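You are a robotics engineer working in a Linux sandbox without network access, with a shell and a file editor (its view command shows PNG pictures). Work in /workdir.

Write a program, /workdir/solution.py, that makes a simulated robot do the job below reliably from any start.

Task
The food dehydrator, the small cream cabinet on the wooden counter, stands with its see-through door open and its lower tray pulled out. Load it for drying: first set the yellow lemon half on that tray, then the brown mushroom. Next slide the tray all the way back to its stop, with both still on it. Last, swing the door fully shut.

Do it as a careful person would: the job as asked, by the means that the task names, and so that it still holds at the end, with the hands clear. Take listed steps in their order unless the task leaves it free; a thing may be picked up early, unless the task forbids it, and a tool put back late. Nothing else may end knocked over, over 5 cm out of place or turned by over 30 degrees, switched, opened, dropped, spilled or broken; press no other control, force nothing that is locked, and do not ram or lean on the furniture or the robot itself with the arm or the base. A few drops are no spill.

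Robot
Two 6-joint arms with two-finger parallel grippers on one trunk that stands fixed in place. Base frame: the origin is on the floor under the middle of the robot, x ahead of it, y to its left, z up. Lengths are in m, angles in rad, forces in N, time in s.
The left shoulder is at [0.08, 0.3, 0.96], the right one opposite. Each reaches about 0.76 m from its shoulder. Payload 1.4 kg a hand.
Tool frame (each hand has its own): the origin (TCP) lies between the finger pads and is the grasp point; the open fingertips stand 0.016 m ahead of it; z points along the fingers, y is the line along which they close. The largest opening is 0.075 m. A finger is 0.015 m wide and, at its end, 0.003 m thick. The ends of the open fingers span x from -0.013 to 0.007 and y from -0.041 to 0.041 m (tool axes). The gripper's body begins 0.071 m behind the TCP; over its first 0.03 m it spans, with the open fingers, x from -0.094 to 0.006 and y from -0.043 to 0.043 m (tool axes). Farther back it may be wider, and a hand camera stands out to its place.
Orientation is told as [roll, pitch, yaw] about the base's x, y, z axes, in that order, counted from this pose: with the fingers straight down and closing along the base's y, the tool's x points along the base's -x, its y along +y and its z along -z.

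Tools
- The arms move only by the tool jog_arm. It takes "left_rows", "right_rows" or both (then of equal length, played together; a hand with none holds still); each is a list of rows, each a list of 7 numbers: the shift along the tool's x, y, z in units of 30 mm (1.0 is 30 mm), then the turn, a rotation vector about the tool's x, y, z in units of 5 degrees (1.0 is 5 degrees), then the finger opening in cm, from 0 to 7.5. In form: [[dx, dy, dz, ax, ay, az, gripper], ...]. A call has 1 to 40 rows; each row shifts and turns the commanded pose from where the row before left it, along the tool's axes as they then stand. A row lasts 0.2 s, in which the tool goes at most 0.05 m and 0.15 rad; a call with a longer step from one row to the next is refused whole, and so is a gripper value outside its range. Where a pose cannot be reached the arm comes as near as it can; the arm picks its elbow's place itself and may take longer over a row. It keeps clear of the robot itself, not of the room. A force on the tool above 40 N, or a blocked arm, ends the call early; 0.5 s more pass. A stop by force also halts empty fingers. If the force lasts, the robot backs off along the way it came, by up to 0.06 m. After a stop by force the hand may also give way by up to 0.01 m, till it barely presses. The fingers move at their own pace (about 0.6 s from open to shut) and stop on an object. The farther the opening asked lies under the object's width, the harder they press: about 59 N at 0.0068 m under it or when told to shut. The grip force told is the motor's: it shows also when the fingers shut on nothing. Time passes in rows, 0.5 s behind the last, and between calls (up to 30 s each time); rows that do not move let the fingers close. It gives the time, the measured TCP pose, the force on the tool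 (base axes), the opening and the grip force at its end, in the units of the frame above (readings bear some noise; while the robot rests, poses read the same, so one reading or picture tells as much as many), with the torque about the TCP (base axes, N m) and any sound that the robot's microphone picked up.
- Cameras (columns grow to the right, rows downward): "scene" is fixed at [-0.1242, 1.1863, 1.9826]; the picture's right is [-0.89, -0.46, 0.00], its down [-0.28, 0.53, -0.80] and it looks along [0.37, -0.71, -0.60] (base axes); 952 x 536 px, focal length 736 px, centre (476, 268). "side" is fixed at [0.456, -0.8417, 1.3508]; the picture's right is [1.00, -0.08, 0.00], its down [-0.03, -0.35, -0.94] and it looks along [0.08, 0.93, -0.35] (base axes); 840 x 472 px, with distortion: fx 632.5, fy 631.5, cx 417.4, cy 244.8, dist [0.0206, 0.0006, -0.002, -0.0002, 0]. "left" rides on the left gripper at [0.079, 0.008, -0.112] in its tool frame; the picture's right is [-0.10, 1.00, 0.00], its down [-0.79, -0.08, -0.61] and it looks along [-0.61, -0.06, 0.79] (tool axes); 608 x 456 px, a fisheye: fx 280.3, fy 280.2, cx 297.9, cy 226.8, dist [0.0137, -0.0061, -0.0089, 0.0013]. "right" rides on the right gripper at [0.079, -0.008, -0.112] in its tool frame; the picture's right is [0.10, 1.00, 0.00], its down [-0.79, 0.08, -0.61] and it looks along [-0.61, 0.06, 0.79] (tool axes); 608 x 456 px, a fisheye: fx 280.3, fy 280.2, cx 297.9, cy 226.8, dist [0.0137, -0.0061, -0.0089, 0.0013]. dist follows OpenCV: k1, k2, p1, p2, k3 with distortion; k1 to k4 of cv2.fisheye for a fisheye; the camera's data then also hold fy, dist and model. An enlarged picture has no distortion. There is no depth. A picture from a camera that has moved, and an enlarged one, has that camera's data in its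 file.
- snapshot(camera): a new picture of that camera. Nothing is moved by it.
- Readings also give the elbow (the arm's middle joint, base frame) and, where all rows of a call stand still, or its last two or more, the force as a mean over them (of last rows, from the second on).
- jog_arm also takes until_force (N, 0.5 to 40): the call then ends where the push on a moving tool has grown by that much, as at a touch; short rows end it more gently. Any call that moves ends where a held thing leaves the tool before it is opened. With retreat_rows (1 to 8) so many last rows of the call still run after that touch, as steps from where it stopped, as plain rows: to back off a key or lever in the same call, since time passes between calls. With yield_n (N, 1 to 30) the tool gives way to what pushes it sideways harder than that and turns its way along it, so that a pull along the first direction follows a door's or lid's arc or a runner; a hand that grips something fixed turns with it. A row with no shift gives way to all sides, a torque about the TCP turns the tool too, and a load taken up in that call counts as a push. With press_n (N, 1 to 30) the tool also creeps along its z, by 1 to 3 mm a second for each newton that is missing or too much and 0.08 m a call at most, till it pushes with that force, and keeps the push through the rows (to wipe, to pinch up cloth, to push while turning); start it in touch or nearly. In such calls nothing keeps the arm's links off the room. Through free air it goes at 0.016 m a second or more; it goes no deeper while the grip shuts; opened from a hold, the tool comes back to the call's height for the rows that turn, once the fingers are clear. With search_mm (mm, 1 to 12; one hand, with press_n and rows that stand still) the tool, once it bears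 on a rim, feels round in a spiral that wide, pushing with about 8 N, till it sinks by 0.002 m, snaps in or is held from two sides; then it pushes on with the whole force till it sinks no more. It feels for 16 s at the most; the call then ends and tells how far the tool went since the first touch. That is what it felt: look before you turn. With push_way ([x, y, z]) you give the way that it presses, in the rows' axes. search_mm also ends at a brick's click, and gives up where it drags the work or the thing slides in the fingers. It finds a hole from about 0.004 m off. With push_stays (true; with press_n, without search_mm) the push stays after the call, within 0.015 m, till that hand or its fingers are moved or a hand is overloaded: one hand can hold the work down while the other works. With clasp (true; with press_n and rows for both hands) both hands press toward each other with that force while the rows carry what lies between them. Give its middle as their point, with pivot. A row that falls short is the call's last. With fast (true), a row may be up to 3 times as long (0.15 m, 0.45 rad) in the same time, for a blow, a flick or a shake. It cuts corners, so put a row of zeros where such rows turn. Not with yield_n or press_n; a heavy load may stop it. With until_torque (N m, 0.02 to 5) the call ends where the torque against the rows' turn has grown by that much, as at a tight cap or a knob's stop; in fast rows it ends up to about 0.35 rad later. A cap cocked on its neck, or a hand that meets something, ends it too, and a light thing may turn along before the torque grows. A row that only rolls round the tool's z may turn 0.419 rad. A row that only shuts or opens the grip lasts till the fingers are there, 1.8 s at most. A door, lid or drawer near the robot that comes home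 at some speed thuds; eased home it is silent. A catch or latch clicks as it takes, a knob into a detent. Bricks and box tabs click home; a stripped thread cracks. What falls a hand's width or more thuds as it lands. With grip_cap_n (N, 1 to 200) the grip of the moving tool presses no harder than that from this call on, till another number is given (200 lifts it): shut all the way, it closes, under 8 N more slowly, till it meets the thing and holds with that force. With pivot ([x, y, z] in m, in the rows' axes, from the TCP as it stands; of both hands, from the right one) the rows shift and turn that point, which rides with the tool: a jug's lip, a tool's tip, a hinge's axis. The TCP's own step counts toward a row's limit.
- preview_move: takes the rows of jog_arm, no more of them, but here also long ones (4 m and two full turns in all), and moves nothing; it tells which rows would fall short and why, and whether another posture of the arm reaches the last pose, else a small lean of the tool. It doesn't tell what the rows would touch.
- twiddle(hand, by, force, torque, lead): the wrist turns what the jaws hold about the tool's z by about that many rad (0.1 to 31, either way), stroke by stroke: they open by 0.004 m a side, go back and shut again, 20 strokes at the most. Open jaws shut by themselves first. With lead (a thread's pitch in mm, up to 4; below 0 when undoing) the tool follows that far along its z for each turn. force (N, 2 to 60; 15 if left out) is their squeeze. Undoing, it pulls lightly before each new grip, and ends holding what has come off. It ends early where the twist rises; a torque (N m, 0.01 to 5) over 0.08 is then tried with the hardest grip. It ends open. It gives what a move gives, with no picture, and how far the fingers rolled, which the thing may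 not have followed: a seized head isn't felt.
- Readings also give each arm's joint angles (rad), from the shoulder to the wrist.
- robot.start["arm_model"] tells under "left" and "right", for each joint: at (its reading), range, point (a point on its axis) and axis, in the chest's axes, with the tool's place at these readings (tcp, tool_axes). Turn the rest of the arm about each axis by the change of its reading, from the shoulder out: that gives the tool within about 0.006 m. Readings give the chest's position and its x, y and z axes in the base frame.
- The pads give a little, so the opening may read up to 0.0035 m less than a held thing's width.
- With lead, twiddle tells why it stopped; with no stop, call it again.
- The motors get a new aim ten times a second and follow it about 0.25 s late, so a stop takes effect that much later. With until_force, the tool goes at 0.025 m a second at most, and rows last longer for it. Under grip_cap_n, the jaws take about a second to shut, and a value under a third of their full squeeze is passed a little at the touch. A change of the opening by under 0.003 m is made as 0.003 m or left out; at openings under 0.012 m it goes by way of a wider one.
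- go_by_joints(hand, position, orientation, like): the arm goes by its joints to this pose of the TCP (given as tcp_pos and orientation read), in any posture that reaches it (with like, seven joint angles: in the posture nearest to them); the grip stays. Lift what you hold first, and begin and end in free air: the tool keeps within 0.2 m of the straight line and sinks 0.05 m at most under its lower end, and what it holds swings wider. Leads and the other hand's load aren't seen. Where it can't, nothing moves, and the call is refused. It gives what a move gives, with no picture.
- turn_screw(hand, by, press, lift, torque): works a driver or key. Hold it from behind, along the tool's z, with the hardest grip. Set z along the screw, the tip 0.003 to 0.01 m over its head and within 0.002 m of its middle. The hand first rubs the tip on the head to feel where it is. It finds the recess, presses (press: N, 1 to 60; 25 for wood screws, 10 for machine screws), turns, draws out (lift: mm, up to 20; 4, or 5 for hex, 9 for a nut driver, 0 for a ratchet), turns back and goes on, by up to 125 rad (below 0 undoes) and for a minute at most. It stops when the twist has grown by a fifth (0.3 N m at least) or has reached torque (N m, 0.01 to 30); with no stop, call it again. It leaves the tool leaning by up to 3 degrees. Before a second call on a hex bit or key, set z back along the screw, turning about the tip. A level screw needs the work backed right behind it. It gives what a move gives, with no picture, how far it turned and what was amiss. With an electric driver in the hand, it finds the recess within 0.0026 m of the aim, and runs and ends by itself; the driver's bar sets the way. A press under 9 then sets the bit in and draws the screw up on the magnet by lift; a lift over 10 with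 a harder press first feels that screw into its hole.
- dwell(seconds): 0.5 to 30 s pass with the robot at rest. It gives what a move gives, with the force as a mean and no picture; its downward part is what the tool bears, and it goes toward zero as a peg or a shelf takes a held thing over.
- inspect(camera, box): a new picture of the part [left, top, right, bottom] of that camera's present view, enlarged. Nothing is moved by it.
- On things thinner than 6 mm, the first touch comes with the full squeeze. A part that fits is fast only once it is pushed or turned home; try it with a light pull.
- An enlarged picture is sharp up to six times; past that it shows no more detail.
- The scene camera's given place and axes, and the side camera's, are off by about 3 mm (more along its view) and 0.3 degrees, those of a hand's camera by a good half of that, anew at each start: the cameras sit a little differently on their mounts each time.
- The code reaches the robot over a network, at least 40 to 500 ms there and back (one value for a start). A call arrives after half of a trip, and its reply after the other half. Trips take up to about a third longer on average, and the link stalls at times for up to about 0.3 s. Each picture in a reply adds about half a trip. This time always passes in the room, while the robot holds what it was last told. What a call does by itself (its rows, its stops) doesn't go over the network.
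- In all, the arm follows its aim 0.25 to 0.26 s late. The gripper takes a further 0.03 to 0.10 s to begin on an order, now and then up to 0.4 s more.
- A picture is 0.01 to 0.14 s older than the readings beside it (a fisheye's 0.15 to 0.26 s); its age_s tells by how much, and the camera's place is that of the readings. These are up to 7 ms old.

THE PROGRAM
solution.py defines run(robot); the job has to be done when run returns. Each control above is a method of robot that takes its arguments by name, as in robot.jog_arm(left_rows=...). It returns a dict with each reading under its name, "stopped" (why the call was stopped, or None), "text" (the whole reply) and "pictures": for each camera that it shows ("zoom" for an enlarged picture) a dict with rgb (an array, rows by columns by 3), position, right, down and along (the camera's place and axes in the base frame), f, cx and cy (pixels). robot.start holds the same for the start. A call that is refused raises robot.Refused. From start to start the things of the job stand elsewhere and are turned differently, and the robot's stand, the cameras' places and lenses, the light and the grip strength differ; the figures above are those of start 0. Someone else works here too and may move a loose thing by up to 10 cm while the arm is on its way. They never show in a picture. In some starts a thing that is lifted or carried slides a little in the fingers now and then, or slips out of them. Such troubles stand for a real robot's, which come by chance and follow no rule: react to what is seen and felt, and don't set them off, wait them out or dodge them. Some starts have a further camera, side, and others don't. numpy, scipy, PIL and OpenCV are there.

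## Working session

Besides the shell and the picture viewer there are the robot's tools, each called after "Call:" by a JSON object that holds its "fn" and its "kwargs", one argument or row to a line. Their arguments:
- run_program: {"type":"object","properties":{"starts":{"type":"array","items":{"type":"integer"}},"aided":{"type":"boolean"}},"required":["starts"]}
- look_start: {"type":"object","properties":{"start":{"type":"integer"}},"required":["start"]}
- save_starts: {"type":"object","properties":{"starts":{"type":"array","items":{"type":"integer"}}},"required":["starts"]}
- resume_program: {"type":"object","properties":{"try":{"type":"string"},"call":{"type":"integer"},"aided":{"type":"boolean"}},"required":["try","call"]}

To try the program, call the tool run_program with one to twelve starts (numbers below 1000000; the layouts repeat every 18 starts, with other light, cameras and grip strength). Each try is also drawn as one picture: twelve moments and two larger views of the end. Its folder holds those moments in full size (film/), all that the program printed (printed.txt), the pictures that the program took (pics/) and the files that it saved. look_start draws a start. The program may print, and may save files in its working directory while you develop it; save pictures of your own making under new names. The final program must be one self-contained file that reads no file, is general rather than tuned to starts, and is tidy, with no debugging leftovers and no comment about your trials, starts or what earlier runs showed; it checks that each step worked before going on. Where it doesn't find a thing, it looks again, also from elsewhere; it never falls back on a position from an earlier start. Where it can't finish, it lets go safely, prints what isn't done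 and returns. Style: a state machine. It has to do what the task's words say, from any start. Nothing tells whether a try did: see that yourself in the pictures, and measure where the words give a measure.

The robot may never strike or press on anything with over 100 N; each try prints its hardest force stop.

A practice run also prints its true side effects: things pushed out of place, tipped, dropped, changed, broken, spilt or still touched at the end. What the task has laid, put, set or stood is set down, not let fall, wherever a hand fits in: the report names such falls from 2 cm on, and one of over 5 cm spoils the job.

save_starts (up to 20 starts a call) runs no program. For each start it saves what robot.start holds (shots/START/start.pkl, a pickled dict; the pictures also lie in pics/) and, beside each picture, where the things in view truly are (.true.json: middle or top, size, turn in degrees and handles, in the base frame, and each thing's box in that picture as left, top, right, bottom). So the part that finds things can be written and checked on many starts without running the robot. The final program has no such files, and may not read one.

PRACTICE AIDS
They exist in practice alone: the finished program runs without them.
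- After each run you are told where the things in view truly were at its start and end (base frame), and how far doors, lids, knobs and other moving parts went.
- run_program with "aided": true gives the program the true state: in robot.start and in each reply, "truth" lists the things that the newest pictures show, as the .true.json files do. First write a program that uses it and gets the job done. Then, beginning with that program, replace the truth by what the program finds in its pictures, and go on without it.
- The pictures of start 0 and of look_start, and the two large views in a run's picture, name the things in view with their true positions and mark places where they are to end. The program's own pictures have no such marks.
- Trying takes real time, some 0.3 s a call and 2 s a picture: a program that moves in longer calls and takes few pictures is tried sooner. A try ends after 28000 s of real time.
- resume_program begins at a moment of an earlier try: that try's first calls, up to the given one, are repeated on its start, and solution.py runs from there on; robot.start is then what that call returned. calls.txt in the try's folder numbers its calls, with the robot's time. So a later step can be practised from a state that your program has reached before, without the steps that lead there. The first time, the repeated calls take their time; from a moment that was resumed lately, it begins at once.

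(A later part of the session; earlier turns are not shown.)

```bash
cd /workdir/dev && cat src/50_control.py && sed -n 1,110p src/40_things.py
```

```text
# ------------------------------------------------------------------ moving an arm

ROW_SHIFT, ROW_TURN, MOST_ROWS = 0.03, np.radians(5), 40
FREE, CAREFUL, CREEP, GLIDE = 0.028, 0.012, 0.005, 0.003            # tool travel in one row
JAW_STEP = 0.0031                   # smaller changes of the opening aren't made as told
FRICTION_LAG = np.radians([0.17, 0.65, 0.42, 0.38, 0.28, 0.3])      # each joint trails its command by so much
FIRST_DOUBT = np.concatenate([np.radians([1.0, 1.0, 1.2, 2.5, 2.5, 2.5]), [0.007, 0.007, 0.003]])
DRIFT = np.concatenate([np.radians([0.3, 0.3, 0.4, 0.8, 0.8, 0.8]), [0.001, 0.001, 0.001]])


class Blocked(Exception):
    """A move met something or lost its load, or no free way was found."""


def shifted(pose, shift):
    return pose[0] + shift, pose[1]


class Arm:
    """One arm. Its poses are the hand's true ones, as far as the sightings so far tell."""

    def __init__(self, robot, hand, readings):
        self.robot, self.hand, self.readings = robot, hand, readings
        self.kinematics = Kinematics(robot.start, hand)
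        self.errors, self.covariance = np.zeros(len(FIRST_DOUBT)), np.diag(FIRST_DOUBT ** 2)
        self.opening = self.width
        self.aim = self.reading()       # the reading that the present command gives in free air
        self.drag = np.zeros(6)         # which way friction holds each joint back, from -1 to 1
        self.clicks = 0                 # how many were heard while it moved

    @property
    def width(self):
        return float(np.clip(self.readings[f"{self.hand}_grip_width"], 0, WIDE_OPEN))

    @property
    def squeeze(self):
        return self.readings[f"{self.hand}_gripper_force"]

    @property
    def holds(self):
        """Whether the fingers press on something as thick as the food."""
        return self.width > 0.025 and self.squeeze > 0.45

    @property
    def force(self):
        return np.array(self.readings[f"{self.hand}_wrist_force"])

    def reading(self):
        angles = self.readings[f"{self.hand}_orientation"]
        axes = Rotation.from_euler("xyz", angles).as_matrix() @ FINGERS_DOWN
        return np.array(self.readings[f"{self.hand}_tcp_pos"]), axes

    def pose(self):
        tcp, axes = self.reading()
        error = self.kinematics.effect(tcp, axes) @ self.errors
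        return tcp + error[3:], turn(error[:3]) @ axes

    def balls(self):
        return self.kinematics.balls(*self.pose(), self.width)

    def bulk(self):
        """The arm as an obstacle to the other one."""
        centres, radii = self.balls()
        keep = [2, 14, 22, 34, 37, *range(-11, -3)]
        return Balls(centres[keep], np.maximum(radii[keep], 0.05))

    def reading_for(self, tcp, axes):
        read_tcp, read_axes = tcp, axes
        for _ in range(3):
            error = self.kinematics.effect(read_tcp, read_axes) @ self.errors
            read_tcp, read_axes = tcp - error[3:], turn(-error[:3]) @ axes
        return read_tcp, read_axes

    def command(self):
        tcp, axes = self.aim
        lead = self.kinematics.effect(tcp, axes)[:, :6] @ (FRICTION_LAG * self.drag)
        return tcp + lead[3:], turn(lead[:3]) @ axes

    def jog(self, rows, openings=None, **limits):
        """Play rows of [shift, turn]; returns why they were stopped, or None."""
        rows = [[*map(float, row), 100 * float(opening)]
                for row, opening in zip(rows, openings or [self.opening] * len(rows))]
        for first in range(0, len(rows), MOST_ROWS):
            try:
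                reply = self.robot.jog_arm(**{f"{self.hand}_rows": rows[first:first + MOST_ROWS]}, **limits)
            except self.robot.Refused as refusal:
                reply = {"stopped": str(refusal)}
            self.readings.update(reply)
            self.clicks += "click" in str(reply.get("heard"))
            if reply["stopped"]:
                self.aim, self.drag = self.reading(), np.zeros(6)
                return reply["stopped"]
            if "out of reach" in reply["text"]:
                self.aim = self.reading()
        return None

    def follow(self, poses, step):
        """Go through the poses in straight lines, leading each joint by what friction takes."""
        rows, travel, command = [], 0.0, self.command()
        for pose in poses:
            (tcp, axes), (to_tcp, to_axes) = self.aim, self.reading_for(*pose)
            shift, twist = to_tcp - tcp, rotvec(to_axes @ axes.T)
            count = int(max(np.linalg.norm(shift) / step, np.linalg.norm(twist) / min(5 * step, 0.1))) + 1
            for share in np.arange(1, count + 1) / count:
                self.aim = tcp + share * shift, turn(share * twist) @ axes
                effect = self.kinematics.effect(*self.aim)[:, :6]
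                joints = np.linalg.lstsq(effect, np.concatenate([twist, shift]) / count, rcond=1e-3)[0]
                self.drag = np.clip(self.drag + 8 * joints / FRICTION_LAG, -1, 1)
                (was, was_axes), command = command, self.command()
                rows.append(np.concatenate([(command[0] - was) @ was_axes / ROW_SHIFT,
                                            rotvec(was_axes.T @ command[1]) / ROW_TURN]))
            travel += np.linalg.norm(shift) + 0.15 * np.linalg.norm(twist)
        self.covariance = self.covariance + np.diag(DRIFT ** 2) * (min(travel, 0.3) / 0.3)
        stopped = self.jog(rows + [np.zeros(6)])
        if stopped:
            raise Blocked(f"the {self.hand} arm: {stopped}")

    def go(self, poses, step, within=0.005):
        """Go through the poses in free air, then make up for what the soft joints leave of the last one."""
        self.follow(poses, step)
        for _ in range(3):
            self.aim = self.reading()
            if self.miss(poses[-1]) < within:
                break
            self.follow(poses[-1:], CAREFUL)

    def slide(self, pose, way, stations, step):
        """Go along a line to these distances past the pose, steering back onto the line at each."""
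        for distance in stations:
            self.follow([shifted(pose, distance * way)], step)
            stray = self.reading()[0] - self.aim[0]
            self.aim = shifted(self.aim, np.clip(stray - (stray @ way) * way, -0.008, 0.008))

    def press(self, pose, way, give):
        """Push on from just before the pose until the hand is held back by `give`; returns how far past it that is."""
        least_lag = np.inf
        for depth in np.arange(-0.006, 0.04, 0.6 * give):
            self.follow([shifted(pose, depth * way)], GLIDE)
            reached = (self.pose()[0] - pose[0]) @ way
            least_lag = min(least_lag, depth - reached)
            held_back = depth - reached > least_lag + give and reached > -0.007
            if held_back or reached > 0.014 or -self.force @ way > 30:
                break
        return reached

    def miss(self, pose):
        tcp, axes = self.pose()
        return max(np.linalg.norm(pose[0] - tcp), 0.1 * np.linalg.norm(rotvec(pose[1] @ axes.T)))

    def open_to(self, opening):
        self.opening = opening
        self.jog([np.zeros(6)] * 2)

    def close_to(self, opening, force):
        """Close in short steps and no farther than this, since the cap on the force is often passed at the touch."""
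        steps = np.arange(opening, self.opening - JAW_STEP, JAW_STEP)[::-1]
        self.opening = opening
        self.jog([np.zeros(6)] * (len(steps) + 3), [*steps] + [opening] * 3, grip_cap_n=force)

    def grip(self, opening, force):
        """Seek, from this opening on, the one that holds a thing with about this force; returns whether one does."""
        for _ in range(7):
            self.close_to(opening, force)
            if 0.55 * force < self.squeeze < 2.4 * force:
                return True
            opening = self.width - 0.0015 if self.squeeze < force else max(opening, self.width - 0.001) + 0.0007
            self.open_to(opening + 2.5 * JAW_STEP)
        return False

    def shut(self, force):
        self.opening = 0.0
        self.jog([np.zeros(6)] * 3, grip_cap_n=force)

    def snapshot(self):
        return self.robot.snapshot(camera=self.hand)["pictures"][self.hand]

    def view(self, picture):
        """A picture just taken by this hand, with its camera where it truly is."""
        (read_tcp, read_axes), (tcp, axes) = self.reading(), self.pose()
        twist = axes @ read_axes.T
        return hand_view(moved(picture, twist, tcp + twist @ (picture["position"] - read_tcp)), tcp, axes, self.width)

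    def sight(self, view, cabinet):
        """Learn the arm's errors from the cabinet in a hand picture; returns whether that worked."""
        effect = self.kinematics.effect(*self.reading())
        change, covariance, share = sight_cabinet(view, self.pose()[0], cabinet, effect, self.covariance)
        if share < 0.55:
            return False
        self.errors = self.errors + change[:-1]
        self.covariance = covariance[:-1, :-1] + np.diag(DRIFT ** 2) * 0.1
        return True


# ------------------------------------------------------------------ finding loose things

def above(value, limit, softness):
    return 0.5 + 0.5 * np.tanh((value - limit) / softness)


def looks_like_lemon(brightness, warmth, redness):
    return above(-redness, 0.11, 0.04) * above(warmth, -0.25, 0.1) * above(brightness, -1.3, 0.2)


def looks_like_mushroom(brightness, warmth, redness):
    return (above(redness, 0.028, 0.014) * above(-redness, -0.15, 0.03)
            * above(warmth, -0.36, 0.07) * above(-warmth, -0.16, 0.07) * above(brightness, -1.4, 0.2))


def looks_like_metal(brightness, warmth, _redness):
    return above(-warmth, 0.3, 0.1) * above(warmth, -0.95, 0.1) * above(brightness, -0.9, 0.2)


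@dataclass(frozen=True, eq=False)
class Kind:
    """A round thing: its (radius, height) profile and a test of its colour against the counter's."""
    name: str
    profile: np.ndarray
    looks_like: Callable
    stand: float = 0.0              # radius of what it stands on
    tumbles: tuple = ()             # the slants at which it may come to lie after a fall
    grip_height: float = 0.0        # the fingers take it this high over its base ...
    pads: np.ndarray = None         # ... with one of these points of the tool, the surest first, ...
    squeeze: float = 0.0            # ... with this force (N), ...
    pinch: float = 0.0              # ... closing at first to this opening
    may_lean: float = 0.0           # it still comes to stand when let go at this slant

    @property
    def radius(self):
        return self.profile[:, 0].max()

    @property
    def width(self):
        return 2 * self.radius

    @property
    def release(self):
        return min(self.width + 0.016, WIDE_OPEN)

    @property
    def height(self):
        return self.profile[:, 1].max()

    @property
    def middle(self):
        return (self.profile[:, 1].min() + self.height) / 2

    def depth(self, axis):
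        """How far the thing reaches below its middle when its axis points this way."""
        rise = axis[..., 2:]
        hull = np.vstack([[self.stand, 0.0], self.profile])
        return np.max(np.sqrt(np.maximum(1 - rise ** 2, 0)) * hull[:, 0] - rise * (hull[:, 1] - self.middle), -1)

    def outline(self, middle, axis, eye, count):
        """Points round the thing's silhouette, and the tangents there."""
        sight = middle - eye
        distance = np.linalg.norm(sight, axis=-1)[..., None, None]
        ahead = unit(sight)[..., None, :]
        side = unit(np.cross(ahead, axis))
        angle = ((np.arange(count) + 0.5) * 2 * np.pi / count)[:, None]
        outward = np.cos(angle) * side + np.sin(angle) * np.cross(side, ahead)
        normal = unit(outward - self.radius / distance * ahead)
        rise = normal @ axis
        level = normal - rise[..., None] * axis
        support = np.stack([np.linalg.norm(level, axis=-1), rise], -1) @ self.profile.T
        rim = self.profile[np.argmax(support, -1)] - [0, self.middle]
        return middle[..., None, :] + rim[..., :1] * unit(level) + rim[..., 1:] * axis, np.cross(ahead, outward)


@dataclass(frozen=True, eq=False)
class Food:
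    """A thing of this kind where it was seen."""
    kind: Kind
    middle: np.ndarray
    axis: np.ndarray

    @classmethod
    def resting(cls, kind, spot, axis=UP):
        return cls(kind, spot + kind.depth(axis) * UP, axis)

    @property
    def foot(self):
        return self.middle - self.kind.depth(self.axis) * UP

    def bulk(self):
        return Post(self.foot, self.kind.radius + 0.001, self.kind.depth(self.axis) + self.kind.depth(-self.axis))


def rounded(*corners):
    """A profile through these (radius, height) corners, given in mm, with its corners eased."""
    points = np.array(corners) / 1000
    cuts = np.stack([0.75 * points[:-1] + 0.25 * points[1:], 0.25 * points[:-1] + 0.75 * points[1:]], 1)
    return np.vstack([points[0], cuts.reshape(-1, 2), points[-1]])


LEMON = Kind("lemon half",
             rounded((27.4, 0), (27.2, 5), (25.9, 10), (23.6, 14.7),
                     (19.8, 19.5), (11.5, 24.5), (4.8, 28.3), (1, 29.3)),
             looks_like_lemon, stand=0.027, tumbles=(np.radians(155),),
             grip_height=0.0075, pads=np.array([[0.0, 0.0, 0.009]]),
             squeeze=4.5, pinch=0.050, may_lean=np.radians(18))
MUSHROOM = Kind("mushroom",
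```

```bash
cd /workdir/dev && cat src/60_plan.py; sed -n 110,250p src/40_things.py
```

```text
# ------------------------------------------------------------------ planning

FINGER_COUNT = 2 * len(FINGER_BALLS)
USUAL_TILT = np.radians(55)
CARRY_HEIGHT = COUNTER_HEIGHT + 0.04
HOVER = 0.028                       # a load waits this high over the tray
RUN_UP, DOOR_RUN_UP = 0.04, 0.027   # a push begins this far before the tray, or the door
PUSH_OPENING = 0.005
HAND_OVER = np.radians(25)          # an arm that can't shut the door leaves it at least this wide


@dataclass(frozen=True, eq=False)
class Load:
    """Food in the hand. All is in the tool frame; `plumb` was upright while the food still rested."""
    kind: Kind
    middle: np.ndarray
    axis: np.ndarray
    plumb: np.ndarray

    @classmethod
    def of(cls, food, pose):
        tcp, axes = pose
        return cls(food.kind, (food.middle - tcp) @ axes, food.axis @ axes, UP @ axes)

    def at(self, pose):
        tcp, axes = pose
        return Food(self.kind, tcp + axes @ self.middle, axes @ self.axis)

    @property
    def level_tilt(self):
        """The hand's tilt at which the food lies as it lay."""
        return np.arctan2(-self.plumb[0], -self.plumb[2])

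    def points(self):
        kind = self.kind
        side = unit(np.cross(self.axis, [0.01, 1.0, 0.0]))
        ring = heading(np.arange(8) * np.pi / 4)[:, :2] @ np.stack([side, np.cross(self.axis, side)])
        rims = [(kind.stand, 0.0), *kind.profile[[0, 6, -1]]]
        return self.middle + np.vstack([r * ring + (z - kind.middle) * self.axis for r, z in rims])


def clearance(arm, tcp, axes, opening, solids, touchable=(), load=None):
    """The least gap between the arm and the solids. Fingers and load may meet the touchable ones."""
    centres, radii = arm.kinematics.balls(tcp, axes, opening)
    gaps = [(solid.distance(centres[..., FINGER_COUNT:, :]) - radii[FINGER_COUNT:]).min(-1) for solid in touchable]
    if load:
        points = tcp[..., None, :] + load.points() @ np.swapaxes(axes, -1, -2)
        centres, radii = np.concatenate([centres, points], -2), np.concatenate([radii, np.zeros(points.shape[-2])])
    gaps += [(solid.distance(centres) - radii).min(-1) for solid in solids]
    return np.min(gaps, 0)


def spare_reach(arm, tcp, axes):
    """Reach in hand at true poses, for which the motors have to read a little otherwise."""
    middle = np.unravel_index(np.argmax(arm.kinematics.solve(tcp, axes).spare), tcp.shape[:-1])
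    error = arm.kinematics.effect(tcp[middle], axes[middle]) @ arm.errors
    return arm.kinematics.solve(tcp - error[3:], turn(-error[:3]) @ axes).spare


def plan_path(arm, goal, solids, load=None, margin=0.03):
    """A smooth way to the goal pose that keeps clear of the solids; a load is kept level and low."""
    (tcp, axes), (to_tcp, to_axes), opening = arm.pose(), goal, arm.width
    twist = rotvec(to_axes @ axes.T)
    knots = np.linspace(0, 1, 5)

    def paths(bends, count):
        s = np.linspace(0, 1, count + 1)
        blend = np.stack([np.interp(s, knots, e) for e in np.eye(len(knots))[1:-1]], 1)
        bend = blend @ bends
        twists = turn(bend[..., 3:].reshape(-1, 3)).reshape(bend.shape[:2] + (3, 3))
        return tcp + s[:, None] * (to_tcp - tcp) + bend[..., :3], twists @ turn(s[:, None] * twist) @ axes

    def costs(bends):
        p, r = paths(bends, 24)
        gap = clearance(arm, p, r, opening, solids, load=load)
        spare = arm.kinematics.solve(p, r).spare
        reach_wanted = np.minimum(0.015, np.linspace(spare[0, 0], spare[0, -1], p.shape[1]))
        steps = np.linalg.norm(np.diff(p, axis=1), axis=-1) + 0.08 * np.linalg.norm(np.diff(r, axis=1), axis=(-2, -1))
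        danger = (np.maximum(1 - gap / margin, 0) ** 3 * 12 + np.maximum(reach_wanted - spare, 0) * 1500)
        if load:
            danger = danger + 15 * np.maximum((p + r @ load.middle)[..., 2] - load.kind.middle - CARRY_HEIGHT, 0)
        return np.sum((steps + 0.004) * (1 + np.maximum(danger[:, 1:], danger[:, :-1])), 1) + 3 * np.sum(steps ** 2, 1)

    spread = np.array([0.06, 0.06, 0.06] + ([0.0, 0.0, 0.25] if load else [0.25] * 3))
    best = np.zeros((1, 3, 6))
    for scale in (1.0, 1.0, 0.6, 0.4, 0.3, 0.2, 0.15, 0.1):
        noise = 0.7 * (RANDOM.normal(size=(100, 3, 6)) + RANDOM.normal(size=(100, 1, 6))) * spread * scale
        tries = np.concatenate([best, best[RANDOM.integers(len(best), size=100)] + noise])
        best = tries[np.argsort(costs(tries))[:6]]
    p, r = (a[0] for a in paths(best[:1], 48))
    gap = clearance(arm, p, r, opening, solids, load=load)
    if gap.min() < min(0.004, gap[0] - 0.002, gap[-1] - 0.002):
        raise Blocked(f"no free way for the {arm.hand} arm")
    return list(zip(p[12::12], r[12::12])) if not load else list(zip(p[6::6], r[6::6]))


def bearing(arm, point):
    offset = point - arm.kinematics.base
    return np.arctan2(offset[..., 1], offset[..., 0])


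def merit(gap, spare):
    """Plans are ranked by their tightest spot; below 0 they won't do."""
    gap, spare = np.minimum(gap, 0.02), np.minimum(1.5 * (spare - 0.002), 0.02)
    return np.minimum(gap, spare) + 0.1 * (gap + spare)


def stroke(tcp, axes, way, count):
    """Poses along a straight way from each pose; the first index runs along the way."""
    line = tcp + np.linspace(0, 1, count)[:, None, None] * way
    return line, np.broadcast_to(axes, line.shape + (3,))


def grasp_pose(food, axes, pad):
    kind = food.kind
    return food.middle + (kind.grip_height - kind.middle) * food.axis - axes @ pad, axes


class Grasp(NamedTuple):
    axes: np.ndarray
    pad: np.ndarray
    approach: np.ndarray            # from the grasp back to where the last, straight stretch begins
    load: Load
    merit: float
    worth: float                    # the merit less what is awkward about it

    def pose(self, food):
        return grasp_pose(food, self.axes, self.pad)


def plan_grasps(arm, food, support, solids, tried):
    """For each tilt of the hand, the best way to take the food, with the hand's camera looking on.

    `tried` holds the hand's axes at earlier goes; other ones are preferred.
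    """
    grasps = []
    swing, slope = combinations(np.radians(np.arange(-60, 61, 7.5)), np.radians([20, 45, 70, 90]))
    yaw = bearing(arm, food.middle) + swing
    approach = 0.055 * (np.sin(slope)[:, None] * UP - np.cos(slope)[:, None] * heading(yaw))
    for tilt, pad in product(np.radians(np.arange(20, 66, 2.5)), food.kind.pads):
        tcp, axes = grasp_pose(food, tool_axes(yaw, tilt), pad)
        line, along = stroke(tcp, axes, approach, 5)
        load = Load.of(Food.resting(food.kind, food.foot), (tcp[0], axes[0]))
        gap = np.minimum(clearance(arm, line, along, food.kind.release, solids, [support]).min(0),
                         clearance(arm, line[2:], along[2:], food.kind.width, solids, load=load).min(0))
        eye = tcp + axes @ CAMERA_IN_TOOL
        gap = np.minimum(gap, 1.5 * (eye[:, 2] - food.foot[2] - 0.003))
        merits = merit(gap, spare_reach(arm, line, along).min(0))
        sight = stroke(eye, axes, 0.75 * (food.middle - eye), 6)[0][1:]
        hidden = np.clip(0.015 - np.min([solid.distance(sight) for solid in solids], (0, 1)), 0, 0.025)
        repeats = sum(np.exp(-20 * np.sum((axes - earlier) ** 2, (1, 2))) for earlier in tried)
        worth = merits - (0.004 * abs(tilt - USUAL_TILT) + 0.003 * np.abs(swing) + 0.002 * np.abs(slope - 0.9)
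                          + 0.6 * pad[2] + 0.02 * (axes[:, :, 1] @ food.axis) ** 2 + 0.35 * hidden + 0.003 * repeats)
        k = np.argmax(worth)
        grasps.append(Grasp(axes[k], pad, approach[k], Load.of(food, (tcp[k], axes[k])), merits[k], worth[k]))
    return grasps


def resting_pose(load, spot, axes):
    """The pose in which the load just touches the surface at the spot."""
    return spot + load.kind.depth(axes @ load.axis)[..., None] * UP - axes @ load.middle, axes


class Placing(NamedTuple):
    spot: np.ndarray
    axes: np.ndarray
    merit: float


def placing_options(arm, load, cabinet, solids, leans=(0.0,)):
    """All ways to set the load on the tray: spots, hand poses and merits."""
    inset = 0.04
    x, y, swing, lean = combinations(np.arange(cabinet.tray_front + inset, -0.01, 0.017),
                                     np.linspace(inset - TRAY_HALF_WIDTH, TRAY_HALF_WIDTH - inset, 10),
                                     np.radians([-24, -12, 0, 12, 24]), leans)
    spots = cabinet.point(np.stack([x, y, np.full_like(x, TRAY_MESH)], 1))
    tcp, axes = resting_pose(load, spots, tool_axes(bearing(arm, spots) + swing, load.level_tilt + lean))
    line, along = stroke(tcp, axes, HOVER * UP, 2)
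    gap = clearance(arm, line, along, load.kind.release, solids, cabinet.tray(), load).min(0)

    def within_rim(x, y):
        return np.minimum(TRAY_HALF_WIDTH - np.abs(y), x - cabinet.tray_front)

    fingers = cabinet.local(arm.kinematics.balls(tcp, axes, load.kind.release)[0][:, :FINGER_COUNT])
    finger_gap = np.where(fingers[..., 2] < TRAY_RIM + 0.008, within_rim(fingers[..., 0], fingers[..., 1]) - 0.006, 1.0)
    score = merit(np.minimum(gap, finger_gap.min(1)), spare_reach(arm, line, along).min(0))
    score += 0.15 * np.minimum(within_rim(x, y) - 0.06, 0) - 0.003 * np.abs(swing)
    return spots, tcp, axes, score - 0.008 * np.abs(lean) / load.kind.may_lean


def plan_placing(arm, load, cabinet, solids, next_kind=None):
    """The best place on the tray, which leaves room for the thing that comes next."""
    kind = load.kind
    spots, _, axes, score = placing_options(arm, load, cabinet, solids, kind.may_lean * np.array([-0.5, 0, 0.5, 1]))
    if next_kind:
        sample = Food.resting(next_kind, np.zeros(3))
        next_load = Load.of(sample, grasp_pose(sample, tool_axes(0.0, USUAL_TILT), next_kind.pads[0]))
        later_spots, tcp, later_axes, later = placing_options(arm, next_load, cabinet, solids)
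        best = np.argsort(-later)[:60]
        centres, radii = arm.kinematics.balls(tcp[best], later_axes[best], next_kind.release)
        for spot in np.unique(spots, axis=0):
            gap = np.minimum((Food.resting(kind, spot).bulk().distance(centres) - radii).min(1),
                             np.linalg.norm(later_spots[best] - spot, axis=1) - kind.radius - next_kind.radius)
            here = np.all(spots == spot, 1)
            left = np.minimum(later[best], 1.2 * gap).max()
            score[here] = 0.7 * np.minimum(score[here], left) + 0.15 * (score[here] + left)
    k = np.argmax(score)
    return Placing(spots[k], axes[k], score[k])


def touch_pose(point, inward, axes, opening):
    """The pose in which the fingertips meet, about this point, an upright face that is pushed `inward`."""
    corners = tip_corners(opening) @ np.swapaxes(axes, -1, -2)
    middle = corners.mean(-2)
    lead = np.sum((corners - middle[..., None, :]) * inward[..., None, :], -1).max(-1, keepdims=True)
    return point - middle - lead * inward, axes


def plan_push(arm, cabinet, solids):
    """The pose that ends the push on the tray's front rim.

    One fingertip stands over the other, so that one of them meets the thin rim flat on. The wrist
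    is as nearly behind them as can be, or it would give way.
    """
    side, tilt, roll, yaw = combinations([-0.095, -0.075, -0.06, 0.06, 0.075], np.radians([70, 74, 78, 82]),
                                         np.radians([-90, 90]), np.radians(np.arange(-20, 41, 5)))
    rim = cabinet.point([TRAY_HOME, 0, (TRAY_BOTTOM + TRAY_RIM) / 2]) + side[:, None] * cabinet.axes[:, 1]
    inward = cabinet.axes[:, 0]
    tcp, axes = touch_pose(rim, inward, tool_axes(cabinet.yaw + yaw, tilt, roll), PUSH_OPENING)
    line, along = stroke(tcp + 0.005 * inward, axes, -(cabinet.tray_out + RUN_UP) * inward, 12)
    gap = clearance(arm, line, along, PUSH_OPENING, solids).min(0)
    lever = np.linalg.norm(np.cross(axes @ WRIST_IN_TOOL, inward), axis=-1)
    k = np.argmax(merit(gap + 0.006, spare_reach(arm, line, along).min(0)) - 0.2 * lever - 0.03 * np.abs(side))
    return tcp[k], axes[k]


def door_touch(arm, cabinet, angle, short, radius, height, tilt, slant):
    """The pose in which the shut fingers stand `short` of the door's outer face, at most `slant` off square."""
    inward = cabinet.yaw - angle
    point = (cabinet.point(HINGE) + np.multiply.outer(radius, heading(inward - np.pi / 2))
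             + np.multiply.outer(height, UP) - (DOOR_HALF_THICKNESS + short) * heading(inward))
    yaw = np.clip(bearing(arm, point), inward - slant, inward + slant)
    return touch_pose(point, heading(inward), tool_axes(yaw, tilt), 0.0)


class Swing(NamedTuple):
    arm: Arm
    poses: list                     # from clear of the door to where this arm leaves it
    end_angle: float
    merit: float


def plan_swing(arm, cabinet, solids):
    """The push on the door's outer face with which this arm brings it farthest toward shut."""
    options = combinations(np.arange(0.1, 0.235, 0.022), [0.115, 0.14, 0.165],
                           np.radians([55, 68, 80]), np.radians([30, 42, 54]))
    count = int(cabinet.door_angle / np.radians(6)) + 2
    angles = np.array([cabinet.door_angle, *np.linspace(cabinet.door_angle, 0, count)])
    stations = list(zip(angles, [DOOR_RUN_UP] + [0.0] * count))
    merits = []
    for angle, short in stations:
        tcp, axes = door_touch(arm, cabinet, angle, short, *options)
        pane, handle = replace(cabinet, door_angle=angle).door()
        gap = np.minimum(clearance(arm, tcp, axes, 0.0, [handle], [pane]),
                         clearance(arm, tcp - 0.008 * heading(cabinet.yaw - angle), axes, 0.0, solids))
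        merits.append(merit(gap, spare_reach(arm, tcp, axes) - 0.005))
    merits = np.minimum.accumulate(merits, 0)
    radius = options[0]
    fits = (merits > 0.008) & ((angles[:, None] > HAND_OVER) | (radius > 0.17))
    last = np.where(fits[-1], len(angles) - 1, np.sum(fits & (angles[:, None] > HAND_OVER), 0) - 1)
    score = np.where(last > 1, merits[last, np.arange(len(last))] + 0.1 * radius - 0.2 * angles[last], -1.0)
    k = np.argmax(score)
    poses = [door_touch(arm, cabinet, *station, *(values[k] for values in options)) for station in stations]
    return Swing(arm, poses[:last[k] + 1], angles[last[k]], score[k])
MUSHROOM = Kind("mushroom",
                rounded((19.3, 15), (21.2, 16), (23.4, 20), (24.2, 25), (23.4, 30), (21, 35), (16, 39.5), (1, 44.5)),
                looks_like_mushroom, stand=0.009, tumbles=tuple(np.radians([45, 81, 170])),
                grip_height=0.025, pads=np.array([[-0.003, 0.0, 0.0], [-0.003, 0.0, 0.006]]),
                squeeze=1.8, pinch=0.0468, may_lean=np.radians(6))
CAN_RADIUS, CAN_HEIGHT = 0.0265, 0.088
CAN_LID = Kind("lid", np.array([[0.022, 0.0]]), looks_like_metal)


def wood_colour(view, cabinet):
    """The counter's colour in this picture, from the stretch before and beside the cabinet."""
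    uv = view.project(places(cabinet.origin, cabinet.axes, (-0.2, 0.2, 0.008), (-0.7, 0.2, 0.008)))
    colours = view.colour[view.index(uv[view.shows(uv)])]
    colours = colours[(colours[:, 1] > 0.3) & (np.abs(colours[:, 2]) < 0.1)]
    return np.median(colours, 0) if len(colours) > 30 else np.array([4.9, 0.67, 0.0])


def thing_scores(view, wood, kind, middles, axis, solids):
    """For each place: how well the thing's colour and outline fit there, and how much of it is in sight."""
    points, tangents = kind.outline(middles, axis, view.eye, 16)
    middle = points.mean(1, keepdims=True)
    inner = np.concatenate([middle + 0.75 * (points - middle), middle + 0.35 * (points[:, ::2] - middle)], 1)
    outer = middle + 1.35 * (points - middle)

    def sample(where):
        uv = view.project(where)
        seen = view.shows(uv)
        for solid in solids:
            seen &= ~solid.hides(view.eye, where)
        return uv, seen

    def mean(values, seen):
        return np.sum(values * seen, 1) / np.maximum(seen.sum(1), 3)

    def likeness(uv):
        return kind.looks_like(*np.moveaxis(view.colour[view.index(uv)] - wood, -1, 0))

    uv, in_sight = sample(inner)
    inside = mean(likeness(uv), in_sight)
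    uv, seen = sample(outer)
    outside = mean(likeness(uv), seen)
    uv, seen = sample(points)
    reach = int(np.clip(view.size_of(0.003, middles.mean(0)), 2, 5))
    edges = mean(view.edge_score(uv, image_normals(view, points, tangents)[1], reach), seen)
    return 0.65 * inside - 0.35 * outside + 0.5 * edges * np.sqrt(inside), in_sight.mean(1)


def can_scores(view, wood, feet, solids):
    """A can shows a metal lid over an upright wall that is neither bare wood nor metal."""
    lid, in_sight = thing_scores(view, wood, CAN_LID, feet + CAN_HEIGHT * UP, UP, solids)
    heights = np.linspace(0.012, 0.075, 8)[:, None, None]
    sideways = unit(np.cross(feet - view.eye, UP))[:, None, None] * np.array([-1, 1])[:, None] * CAN_RADIUS
    walls = (feet[:, None, None] + heights * UP + sideways).reshape(len(feet), -1, 3)
    uv, normal = image_normals(view, walls, UP)
    wall = mean_edge_score(view, uv, normal, int(np.clip(view.size_of(0.003, feet.mean(0)), 2, 5)))
    front = feet[:, None] + heights[:5, 0] * UP - CAN_RADIUS * unit((feet - view.eye) * [1, 1, 0])[:, None]
    label = above((view.colour[view.index(view.project(front))] - wood)[..., 1], -0.42, 0.1).mean(1)
    return (0.6 * lid + 0.7 * wall * np.sqrt(np.maximum(lid, 0))) * (0.4 + 0.6 * label), in_sight


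def pooled(results):
    """One score for each place from the scores of several pictures."""
    score, in_sight = (np.array(column) for column in zip(*results))
    return np.sum(score * in_sight, 0) / (np.sum(in_sight, 0) + 0.15)


def peaks(points, score, apart, least):
    """The points with the best scores over `least`, none of them nearer to another than `apart`."""
    score, found = score.copy(), []
    while score.max() > least:
        found.append(points[np.argmax(score)])
        score[np.linalg.norm(points - found[-1], axis=1) < apart] = least
    return found


def fit_food(views, food, spread, solids=()):
    """Fit the food's outline; returns it at its new place, and the share of the outline that was found."""
    def shape_of(now):
        shapes = []
        for view in views:
            points, tangents = food.kind.outline(food.middle + now, food.axis, view.eye, 60)
            seen = ~np.any([np.zeros(60, bool)] + [solid.hides(view.eye, points) for solid in solids], 0)
            shapes.append((lambda x, p=points[seen]: p + x - now, tangents[seen]))
        return shapes

    x, _, share = fit_edges(shape_of, views, np.diag(spread), (7, 5, 3, 2, 2))
    return replace(food, middle=food.middle + x), share


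def find_food(views, cabinet, kind, cans, loaded):
    """The thing where it likeliest lies, on the counter or on the tray, and its score.

    Once it has been `loaded`, it takes more to believe that it lies on the counter.
    """
    inset = 0.02
    spots = np.vstack([
        places(cabinet.origin, cabinet.axes, (-COUNTER_AHEAD, 0.16, 0.007), (-0.72, 0.14, 0.007)),
        places(cabinet.point([cabinet.tray_front, 0, TRAY_MESH]), cabinet.axes,
               (inset, TRAY_DEPTH - inset, 0.007), (inset - TRAY_HALF_WIDTH, TRAY_HALF_WIDTH - inset, 0.007))])
    plate = cabinet.tray()[0]
    solids = cabinet.shell() + [replace(plate, high=(*plate.high[:2], TRAY_MESH)), cabinet.tray(upper=True)[0]]
    woods = [wood_colour(view, cabinet) for view in views]

    def scores(where, axis):
        middles = where + kind.depth(axis) * UP
        score = pooled([thing_scores(view, wood, kind, middles, axis, solids) for view, wood in zip(views, woods)])
        in_can = np.any([can.distance(middles) < 0.01 for can in cans], 0)
        return score - 0.2 * in_can - 0.15 * loaded * ~cabinet.at_tray_height(where)

    score = scores(spots, UP)
    spots = np.vstack([places(spot, cabinet.axes, *[(-0.012, 0.012, 0.003)] * 2)
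                       for spot in peaks(spots, score, 0.03, score.max() - 0.15)[:5]])
    axes = [UP] + [np.cos(slant) * UP + np.sin(slant) * heading(yaw)
                   for slant in kind.tumbles for yaw in np.radians(np.arange(0, 360, 30))]
    table = np.array([scores(spots, axis) - (0 if axis is UP else 0.04) for axis in axes])
    lie, spot = np.unravel_index(np.argmax(table), table.shape)
    food, _ = fit_food(views, Food.resting(kind, spots[spot], axes[lie]), [0.005, 0.005, 0.001], solids)
    return food, table.max()


def find_cans(views, cabinet):
    feet = places(cabinet.origin, cabinet.axes, (-COUNTER_AHEAD, 0.1, 0.006), (-0.75, -0.16, 0.006))
    score = pooled([can_scores(view, wood_colour(view, cabinet), feet, cabinet.shell()) for view in views])
    return [Post(foot, CAN_RADIUS, CAN_HEIGHT) for foot in peaks(feet, score, 2 * CAN_RADIUS, 0.45)]


def spot_food(view, cabinet, food):
    """Where a hand picture shows the food; None if it isn't near where it is expected."""
    ahead = unit(food.middle - view.eye)
    side = unit(np.cross(ahead, UP))
    middles = places(food.middle, np.stack([ahead, side, np.cross(side, ahead)], 1),
                     (-0.02, 0.02, 0.005), (-0.021, 0.021, 0.003), (-0.015, 0.015, 0.003))
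    score = pooled([thing_scores(view, wood_colour(view, cabinet), food.kind, middles, food.axis, [])])
    best = np.argmax(score - 4 * np.linalg.norm(middles - food.middle, axis=1))
    found, share = fit_food([view], replace(food, middle=middles[best]), [0.004] * 3)
    sure = score[best] > 0.5 and share > 0.68 if food.axis[2] > 0.9 else score[best] > 0.25 and share > 0.45
    return found if sure else None
```

```bash
cd /workdir/dev && cat t_grip2.py t_grip.py; python3 t_grip2.py 2>&1 | tail -70; ls ../runs | tail -20
```

```text
import sys,pickle,glob,numpy as np
for f in sorted(glob.glob('/workdir/runs/0[12]*_start*/log.pkl')):
    L=pickle.load(open(f,'rb')); out=[]; cur=None; prev=None
    for i,(n,k,r) in enumerate(L):
        if n!='jog_arm' or 'right_rows' not in k: continue
        g=k['right_rows'][-1][6]; s=f"{r['right_grip_width']*1000:.1f}/{r['right_gripper_force']}"+('!' if r['stopped'] else '')
        if k.get('grip_cap_n') and k['grip_cap_n']<3:
            cur=[f"[{prev:.0f}>{k['right_rows'][0][6]*10:.1f}..{g*10:.1f} n{len(k['right_rows'])} c{k['grip_cap_n']}] "+s]; out.append(cur); g0=g
        elif cur is not None and g==g0 and len(cur)<4 and '!' not in cur[-1]: cur.append(s)
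        else: cur=None
        prev=r['right_grip_width']*1000
    if out: print(f.split('/')[-2].replace('start',''),' | '.join(' '.join(c) for c in out))
import sys,pickle,glob,numpy as np
for d in sys.argv[1:]:
    L=pickle.load(open(f'/workdir/runs/{d}/log.pkl','rb')); print(d); on=False
    for i,(n,k,r) in enumerate(L):
        if n!='jog_arm' or 'right_rows' not in k: continue
        g=k['right_rows'][-1][6]
        if 3<g<4.8 or on:
            print(' ',i,f"t{r['time']} rows {len(k['right_rows'])} g {k['right_rows'][0][6]:.2f}..{g:.2f} cap {k.get('grip_cap_n')} w {r['right_grip_width']*1000:.1f} f {r['right_gripper_force']} z {r['right_tcp_pos'][2]} F {r['right_wrist_force']}",(r['stopped'] or '')[:22],r.get('heard') or '')
        on=3<g<4.8
014_0 [75>0.0..0.0 n3 c1.8] 47.0/0.9 47.0/1.6 47.0/1.6 47.0/1.6
014_1 [75>0.0..0.0 n3 c1.8] 45.2/7.1 45.3/6.5 45.3/6.8 45.3/5.7
014_11 [64>0.0..0.0 n3 c1.8] 48.2/1.9 48.2/1.8 48.2/1.9 48.2/2.4
014_17 [64>0.0..0.0 n3 c1.8] 44.8/15.3 44.9/5.9 44.9/5.9 44.9/5.7
014_23 [75>0.0..0.0 n3 c1.8] 47.3/2.4 47.3/3.0 47.3/2.8 47.3/2.7
014_3 [75>0.0..0.0 n3 c1.8] 45.1/5.9 45.1/6.4 45.1/6.2 45.1/6.2
014_7 [75>0.0..0.0 n3 c1.8] 48.0/1.0 48.0/1.3 48.0/1.1 48.0/1.3
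015_10 [74>0.0..0.0 n3 c1.8] 47.8/2.1 47.8/1.7 47.8/2.0 47.8/1.7
015_14 [75>0.0..0.0 n3 c1.8] 44.2/12.6 44.0/5.4 44.0/5.7 44.0/6.2
015_15 [74>0.0..0.0 n3 c1.8] 46.9/2.4 46.9/2.4 46.9/2.1 46.9/2.0
015_26 [75>0.0..0.0 n3 c1.8] 47.3/2.3 47.3/2.3 47.3/3.0 47.3/2.9
015_4 [74>0.0..0.0 n3 c1.8] 47.1/3.5 47.1/3.5 47.1/3.6 47.1/3.6
015_6 [75>0.0..0.0 n3 c1.8] 48.2/1.2 48.2/1.0 31.9/0.0! | [75>0.0..0.0 n3 c1.8] 45.1/1.3 45.1/1.1 45.1/2.0 45.1/1.0
016_19 [74>0.0..0.0 n3 c1.8] 46.8/2.0 46.8/1.7 46.8/1.7 46.8/1.7
016_20 [75>0.0..0.0 n3 c1.8] 48.2/1.7 48.2/1.1 48.2/1.9 48.2/1.9
016_27 [75>0.0..0.0 n3 c1.8] 48.3/1.6 48.3/1.5 48.3/1.2 48.3/1.0
016_30 [75>0.0..0.0 n3 c1.8] 47.3/3.1 47.3/3.6 47.3/3.0 47.3/2.6
016_31 [75>0.0..0.0 n3 c1.8] 47.6/1.7 47.6/2.2 47.6/2.2 47.6/2.1
016_34 [75>0.0..0.0 n3 c1.8] 48.3/0.9 40.3/14.7 39.3/5.8 39.3/5.5
016_35 [64>0.0..0.0 n3 c1.8] 44.6/5.5 45.6/5.8 45.6/6.0 45.6/5.5
016_41 [75>0.0..0.0 n3 c1.8] 47.4/2.7 47.4/2.9 47.4/2.6 47.4/2.6
022_108 [75>73.5..43.5 n12 c1.8] 45.1/5.9 45.1/5.9 45.1/6.3 45.1/5.8
022_110 [75>73.5..43.5 n12 c1.8] 48.3/1.8 48.3/2.1 43.2/0.1! | [75>73.5..43.5 n12 c1.8] 45.3/1.8 45.3/2.1 45.3/2.1 45.3/1.8
022_111 [74>73.5..43.5 n12 c1.8] 44.9/19.6 42.8/9.8!
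022_112 [75>73.5..43.5 n12 c1.8] 46.2/5.8 46.2/6.0 46.2/5.9 46.2/5.6
022_113 [75>73.5..43.5 n12 c1.8] 48.3/1.5 48.3/1.4 48.3/1.3 48.3/0.6
022_114 [75>73.5..43.5 n12 c1.8] 47.3/2.8 47.3/3.2 47.3/3.3 47.3/3.2
022_115 [74>73.5..43.5 n12 c1.8] 47.9/1.7 47.9/1.5 47.9/1.8 47.9/1.6
022_116 [74>73.5..43.5 n12 c1.8] 47.3/3.1 47.3/3.4 47.3/3.3 47.3/3.4
023_109 [75>74.5..44.5 n14 c1.8] 45.8/3.5 45.8/3.5 45.8/3.7 45.8/3.7
023_113 [75>74.5..44.5 n14 c1.8] 47.3/2.5 47.3/2.1 47.3/2.7 47.3/2.2
023_117 [75>74.5..44.5 n14 c1.8] 45.2/3.9!
023_118 [75>74.5..44.5 n14 c1.8] 48.3/1.4 48.3/1.6 48.3/1.5 48.3/1.1
023_120 [75>74.5..44.5 n14 c1.8] 48.3/2.2 48.3/1.5 48.3/1.3 48.3/1.2
023_121 [75>74.5..44.5 n14 c1.8] 47.5/2.4 47.5/1.6 47.5/1.9 47.5/2.0
023_122 [74>74.5..44.5 n14 c1.8] 47.3/3.2 47.3/3.3 47.3/3.4 47.3/3.2
023_123 [75>74.5..44.5 n14 c1.8] 47.3/3.3 47.3/3.4 47.3/3.6 47.3/3.1
023_124 [75>74.5..44.5 n14 c1.8] 48.3/1.8 48.3/1.2 48.3/1.2 48.3/1.1
023_125 [64>62.5..44.5 n10 c1.8] 47.4/3.0 47.4/3.0 47.4/2.4 47.4/2.8
025_126 [75>74.5..44.5 n14 c1.8] 45.1/5.9 45.1/6.2 45.1/5.7 45.1/6.2
025_127 [75>74.5..44.5 n14 c1.8] 47.3/2.0 47.3/1.7 47.3/1.8 47.3/1.9
025_128 [75>74.5..44.5 n14 c1.8] 47.9/2.9 47.9/3.4 47.9/3.3 47.9/3.4
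025_131 [75>74.5..44.5 n14 c1.8] 44.2/2.0!
025_133 [75>74.5..44.5 n14 c1.8] 47.2/1.7 47.2/1.7 47.2/1.9 47.2/1.9
025_134 [75>74.5..44.5 n14 c1.8] 47.5/2.3 47.5/2.2 47.5/2.3 47.5/2.8
025_135 [75>74.5..44.5 n14 c1.8] 48.3/2.0 48.3/1.5 48.3/1.7 45.1/0.1!
025_137 [64>62.5..44.5 n10 c1.8] 46.8/4.4 46.6/3.6 46.6/4.4 46.6/4.2
025_143 [63>62.5..44.5 n10 c1.8] 46.1/5.6 46.1/5.5 46.1/5.7 46.1/5.8
026_144 [75>74.5..44.5 n14 c1.8] 45.4/6.6 45.4/6.0 45.4/6.3 45.4/6.5
026_145 [75>74.5..44.5 n14 c1.8] 45.0/7.2 44.9/0.0! | [75>74.5..44.5 n14 c1.8] 43.8/0.0 | [44>44.5..41.5 n5 c1.8] 41.3/2.0 41.3/1.6 41.3/2.3 41.3/1.5
026_147 [75>74.5..44.5 n14 c1.8] 47.3/1.6 47.3/1.3 47.3/1.5 47.3/1.8
026_148 [75>74.5..44.5 n14 c1.8] 47.3/3.3 47.3/2.5 47.3/2.8 47.3/2.8
026_149 [75>74.5..44.5 n14 c1.8] 45.2/5.7 45.2/6.0 45.2/5.6 45.2/6.3
026_152 [75>74.5..44.5 n14 c1.8] 47.5/2.8 47.5/2.5 47.5/1.9 47.5/2.5
026_155 [64>62.5..44.5 n10 c1.8] 47.9/1.9 47.9/2.0 47.9/2.0 47.9/2.1
026_159 [75>74.5..44.5 n14 c1.8] 47.3/2.4 47.3/2.7 47.3/2.6 47.3/2.8
026_160 [75>74.5..44.5 n14 c1.8] 48.1/1.2 48.1/2.6 48.1/1.8 48.1/2.1
025_start134
025_start135
025_start137
025_start143
026_start144
026_start145
026_start147
026_start148
026_start149
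026_start152
026_start155
026_start159
026_start160
027_start149
028_start145
029_start149
030_start145
031_start149
032_start145
033_start145
```

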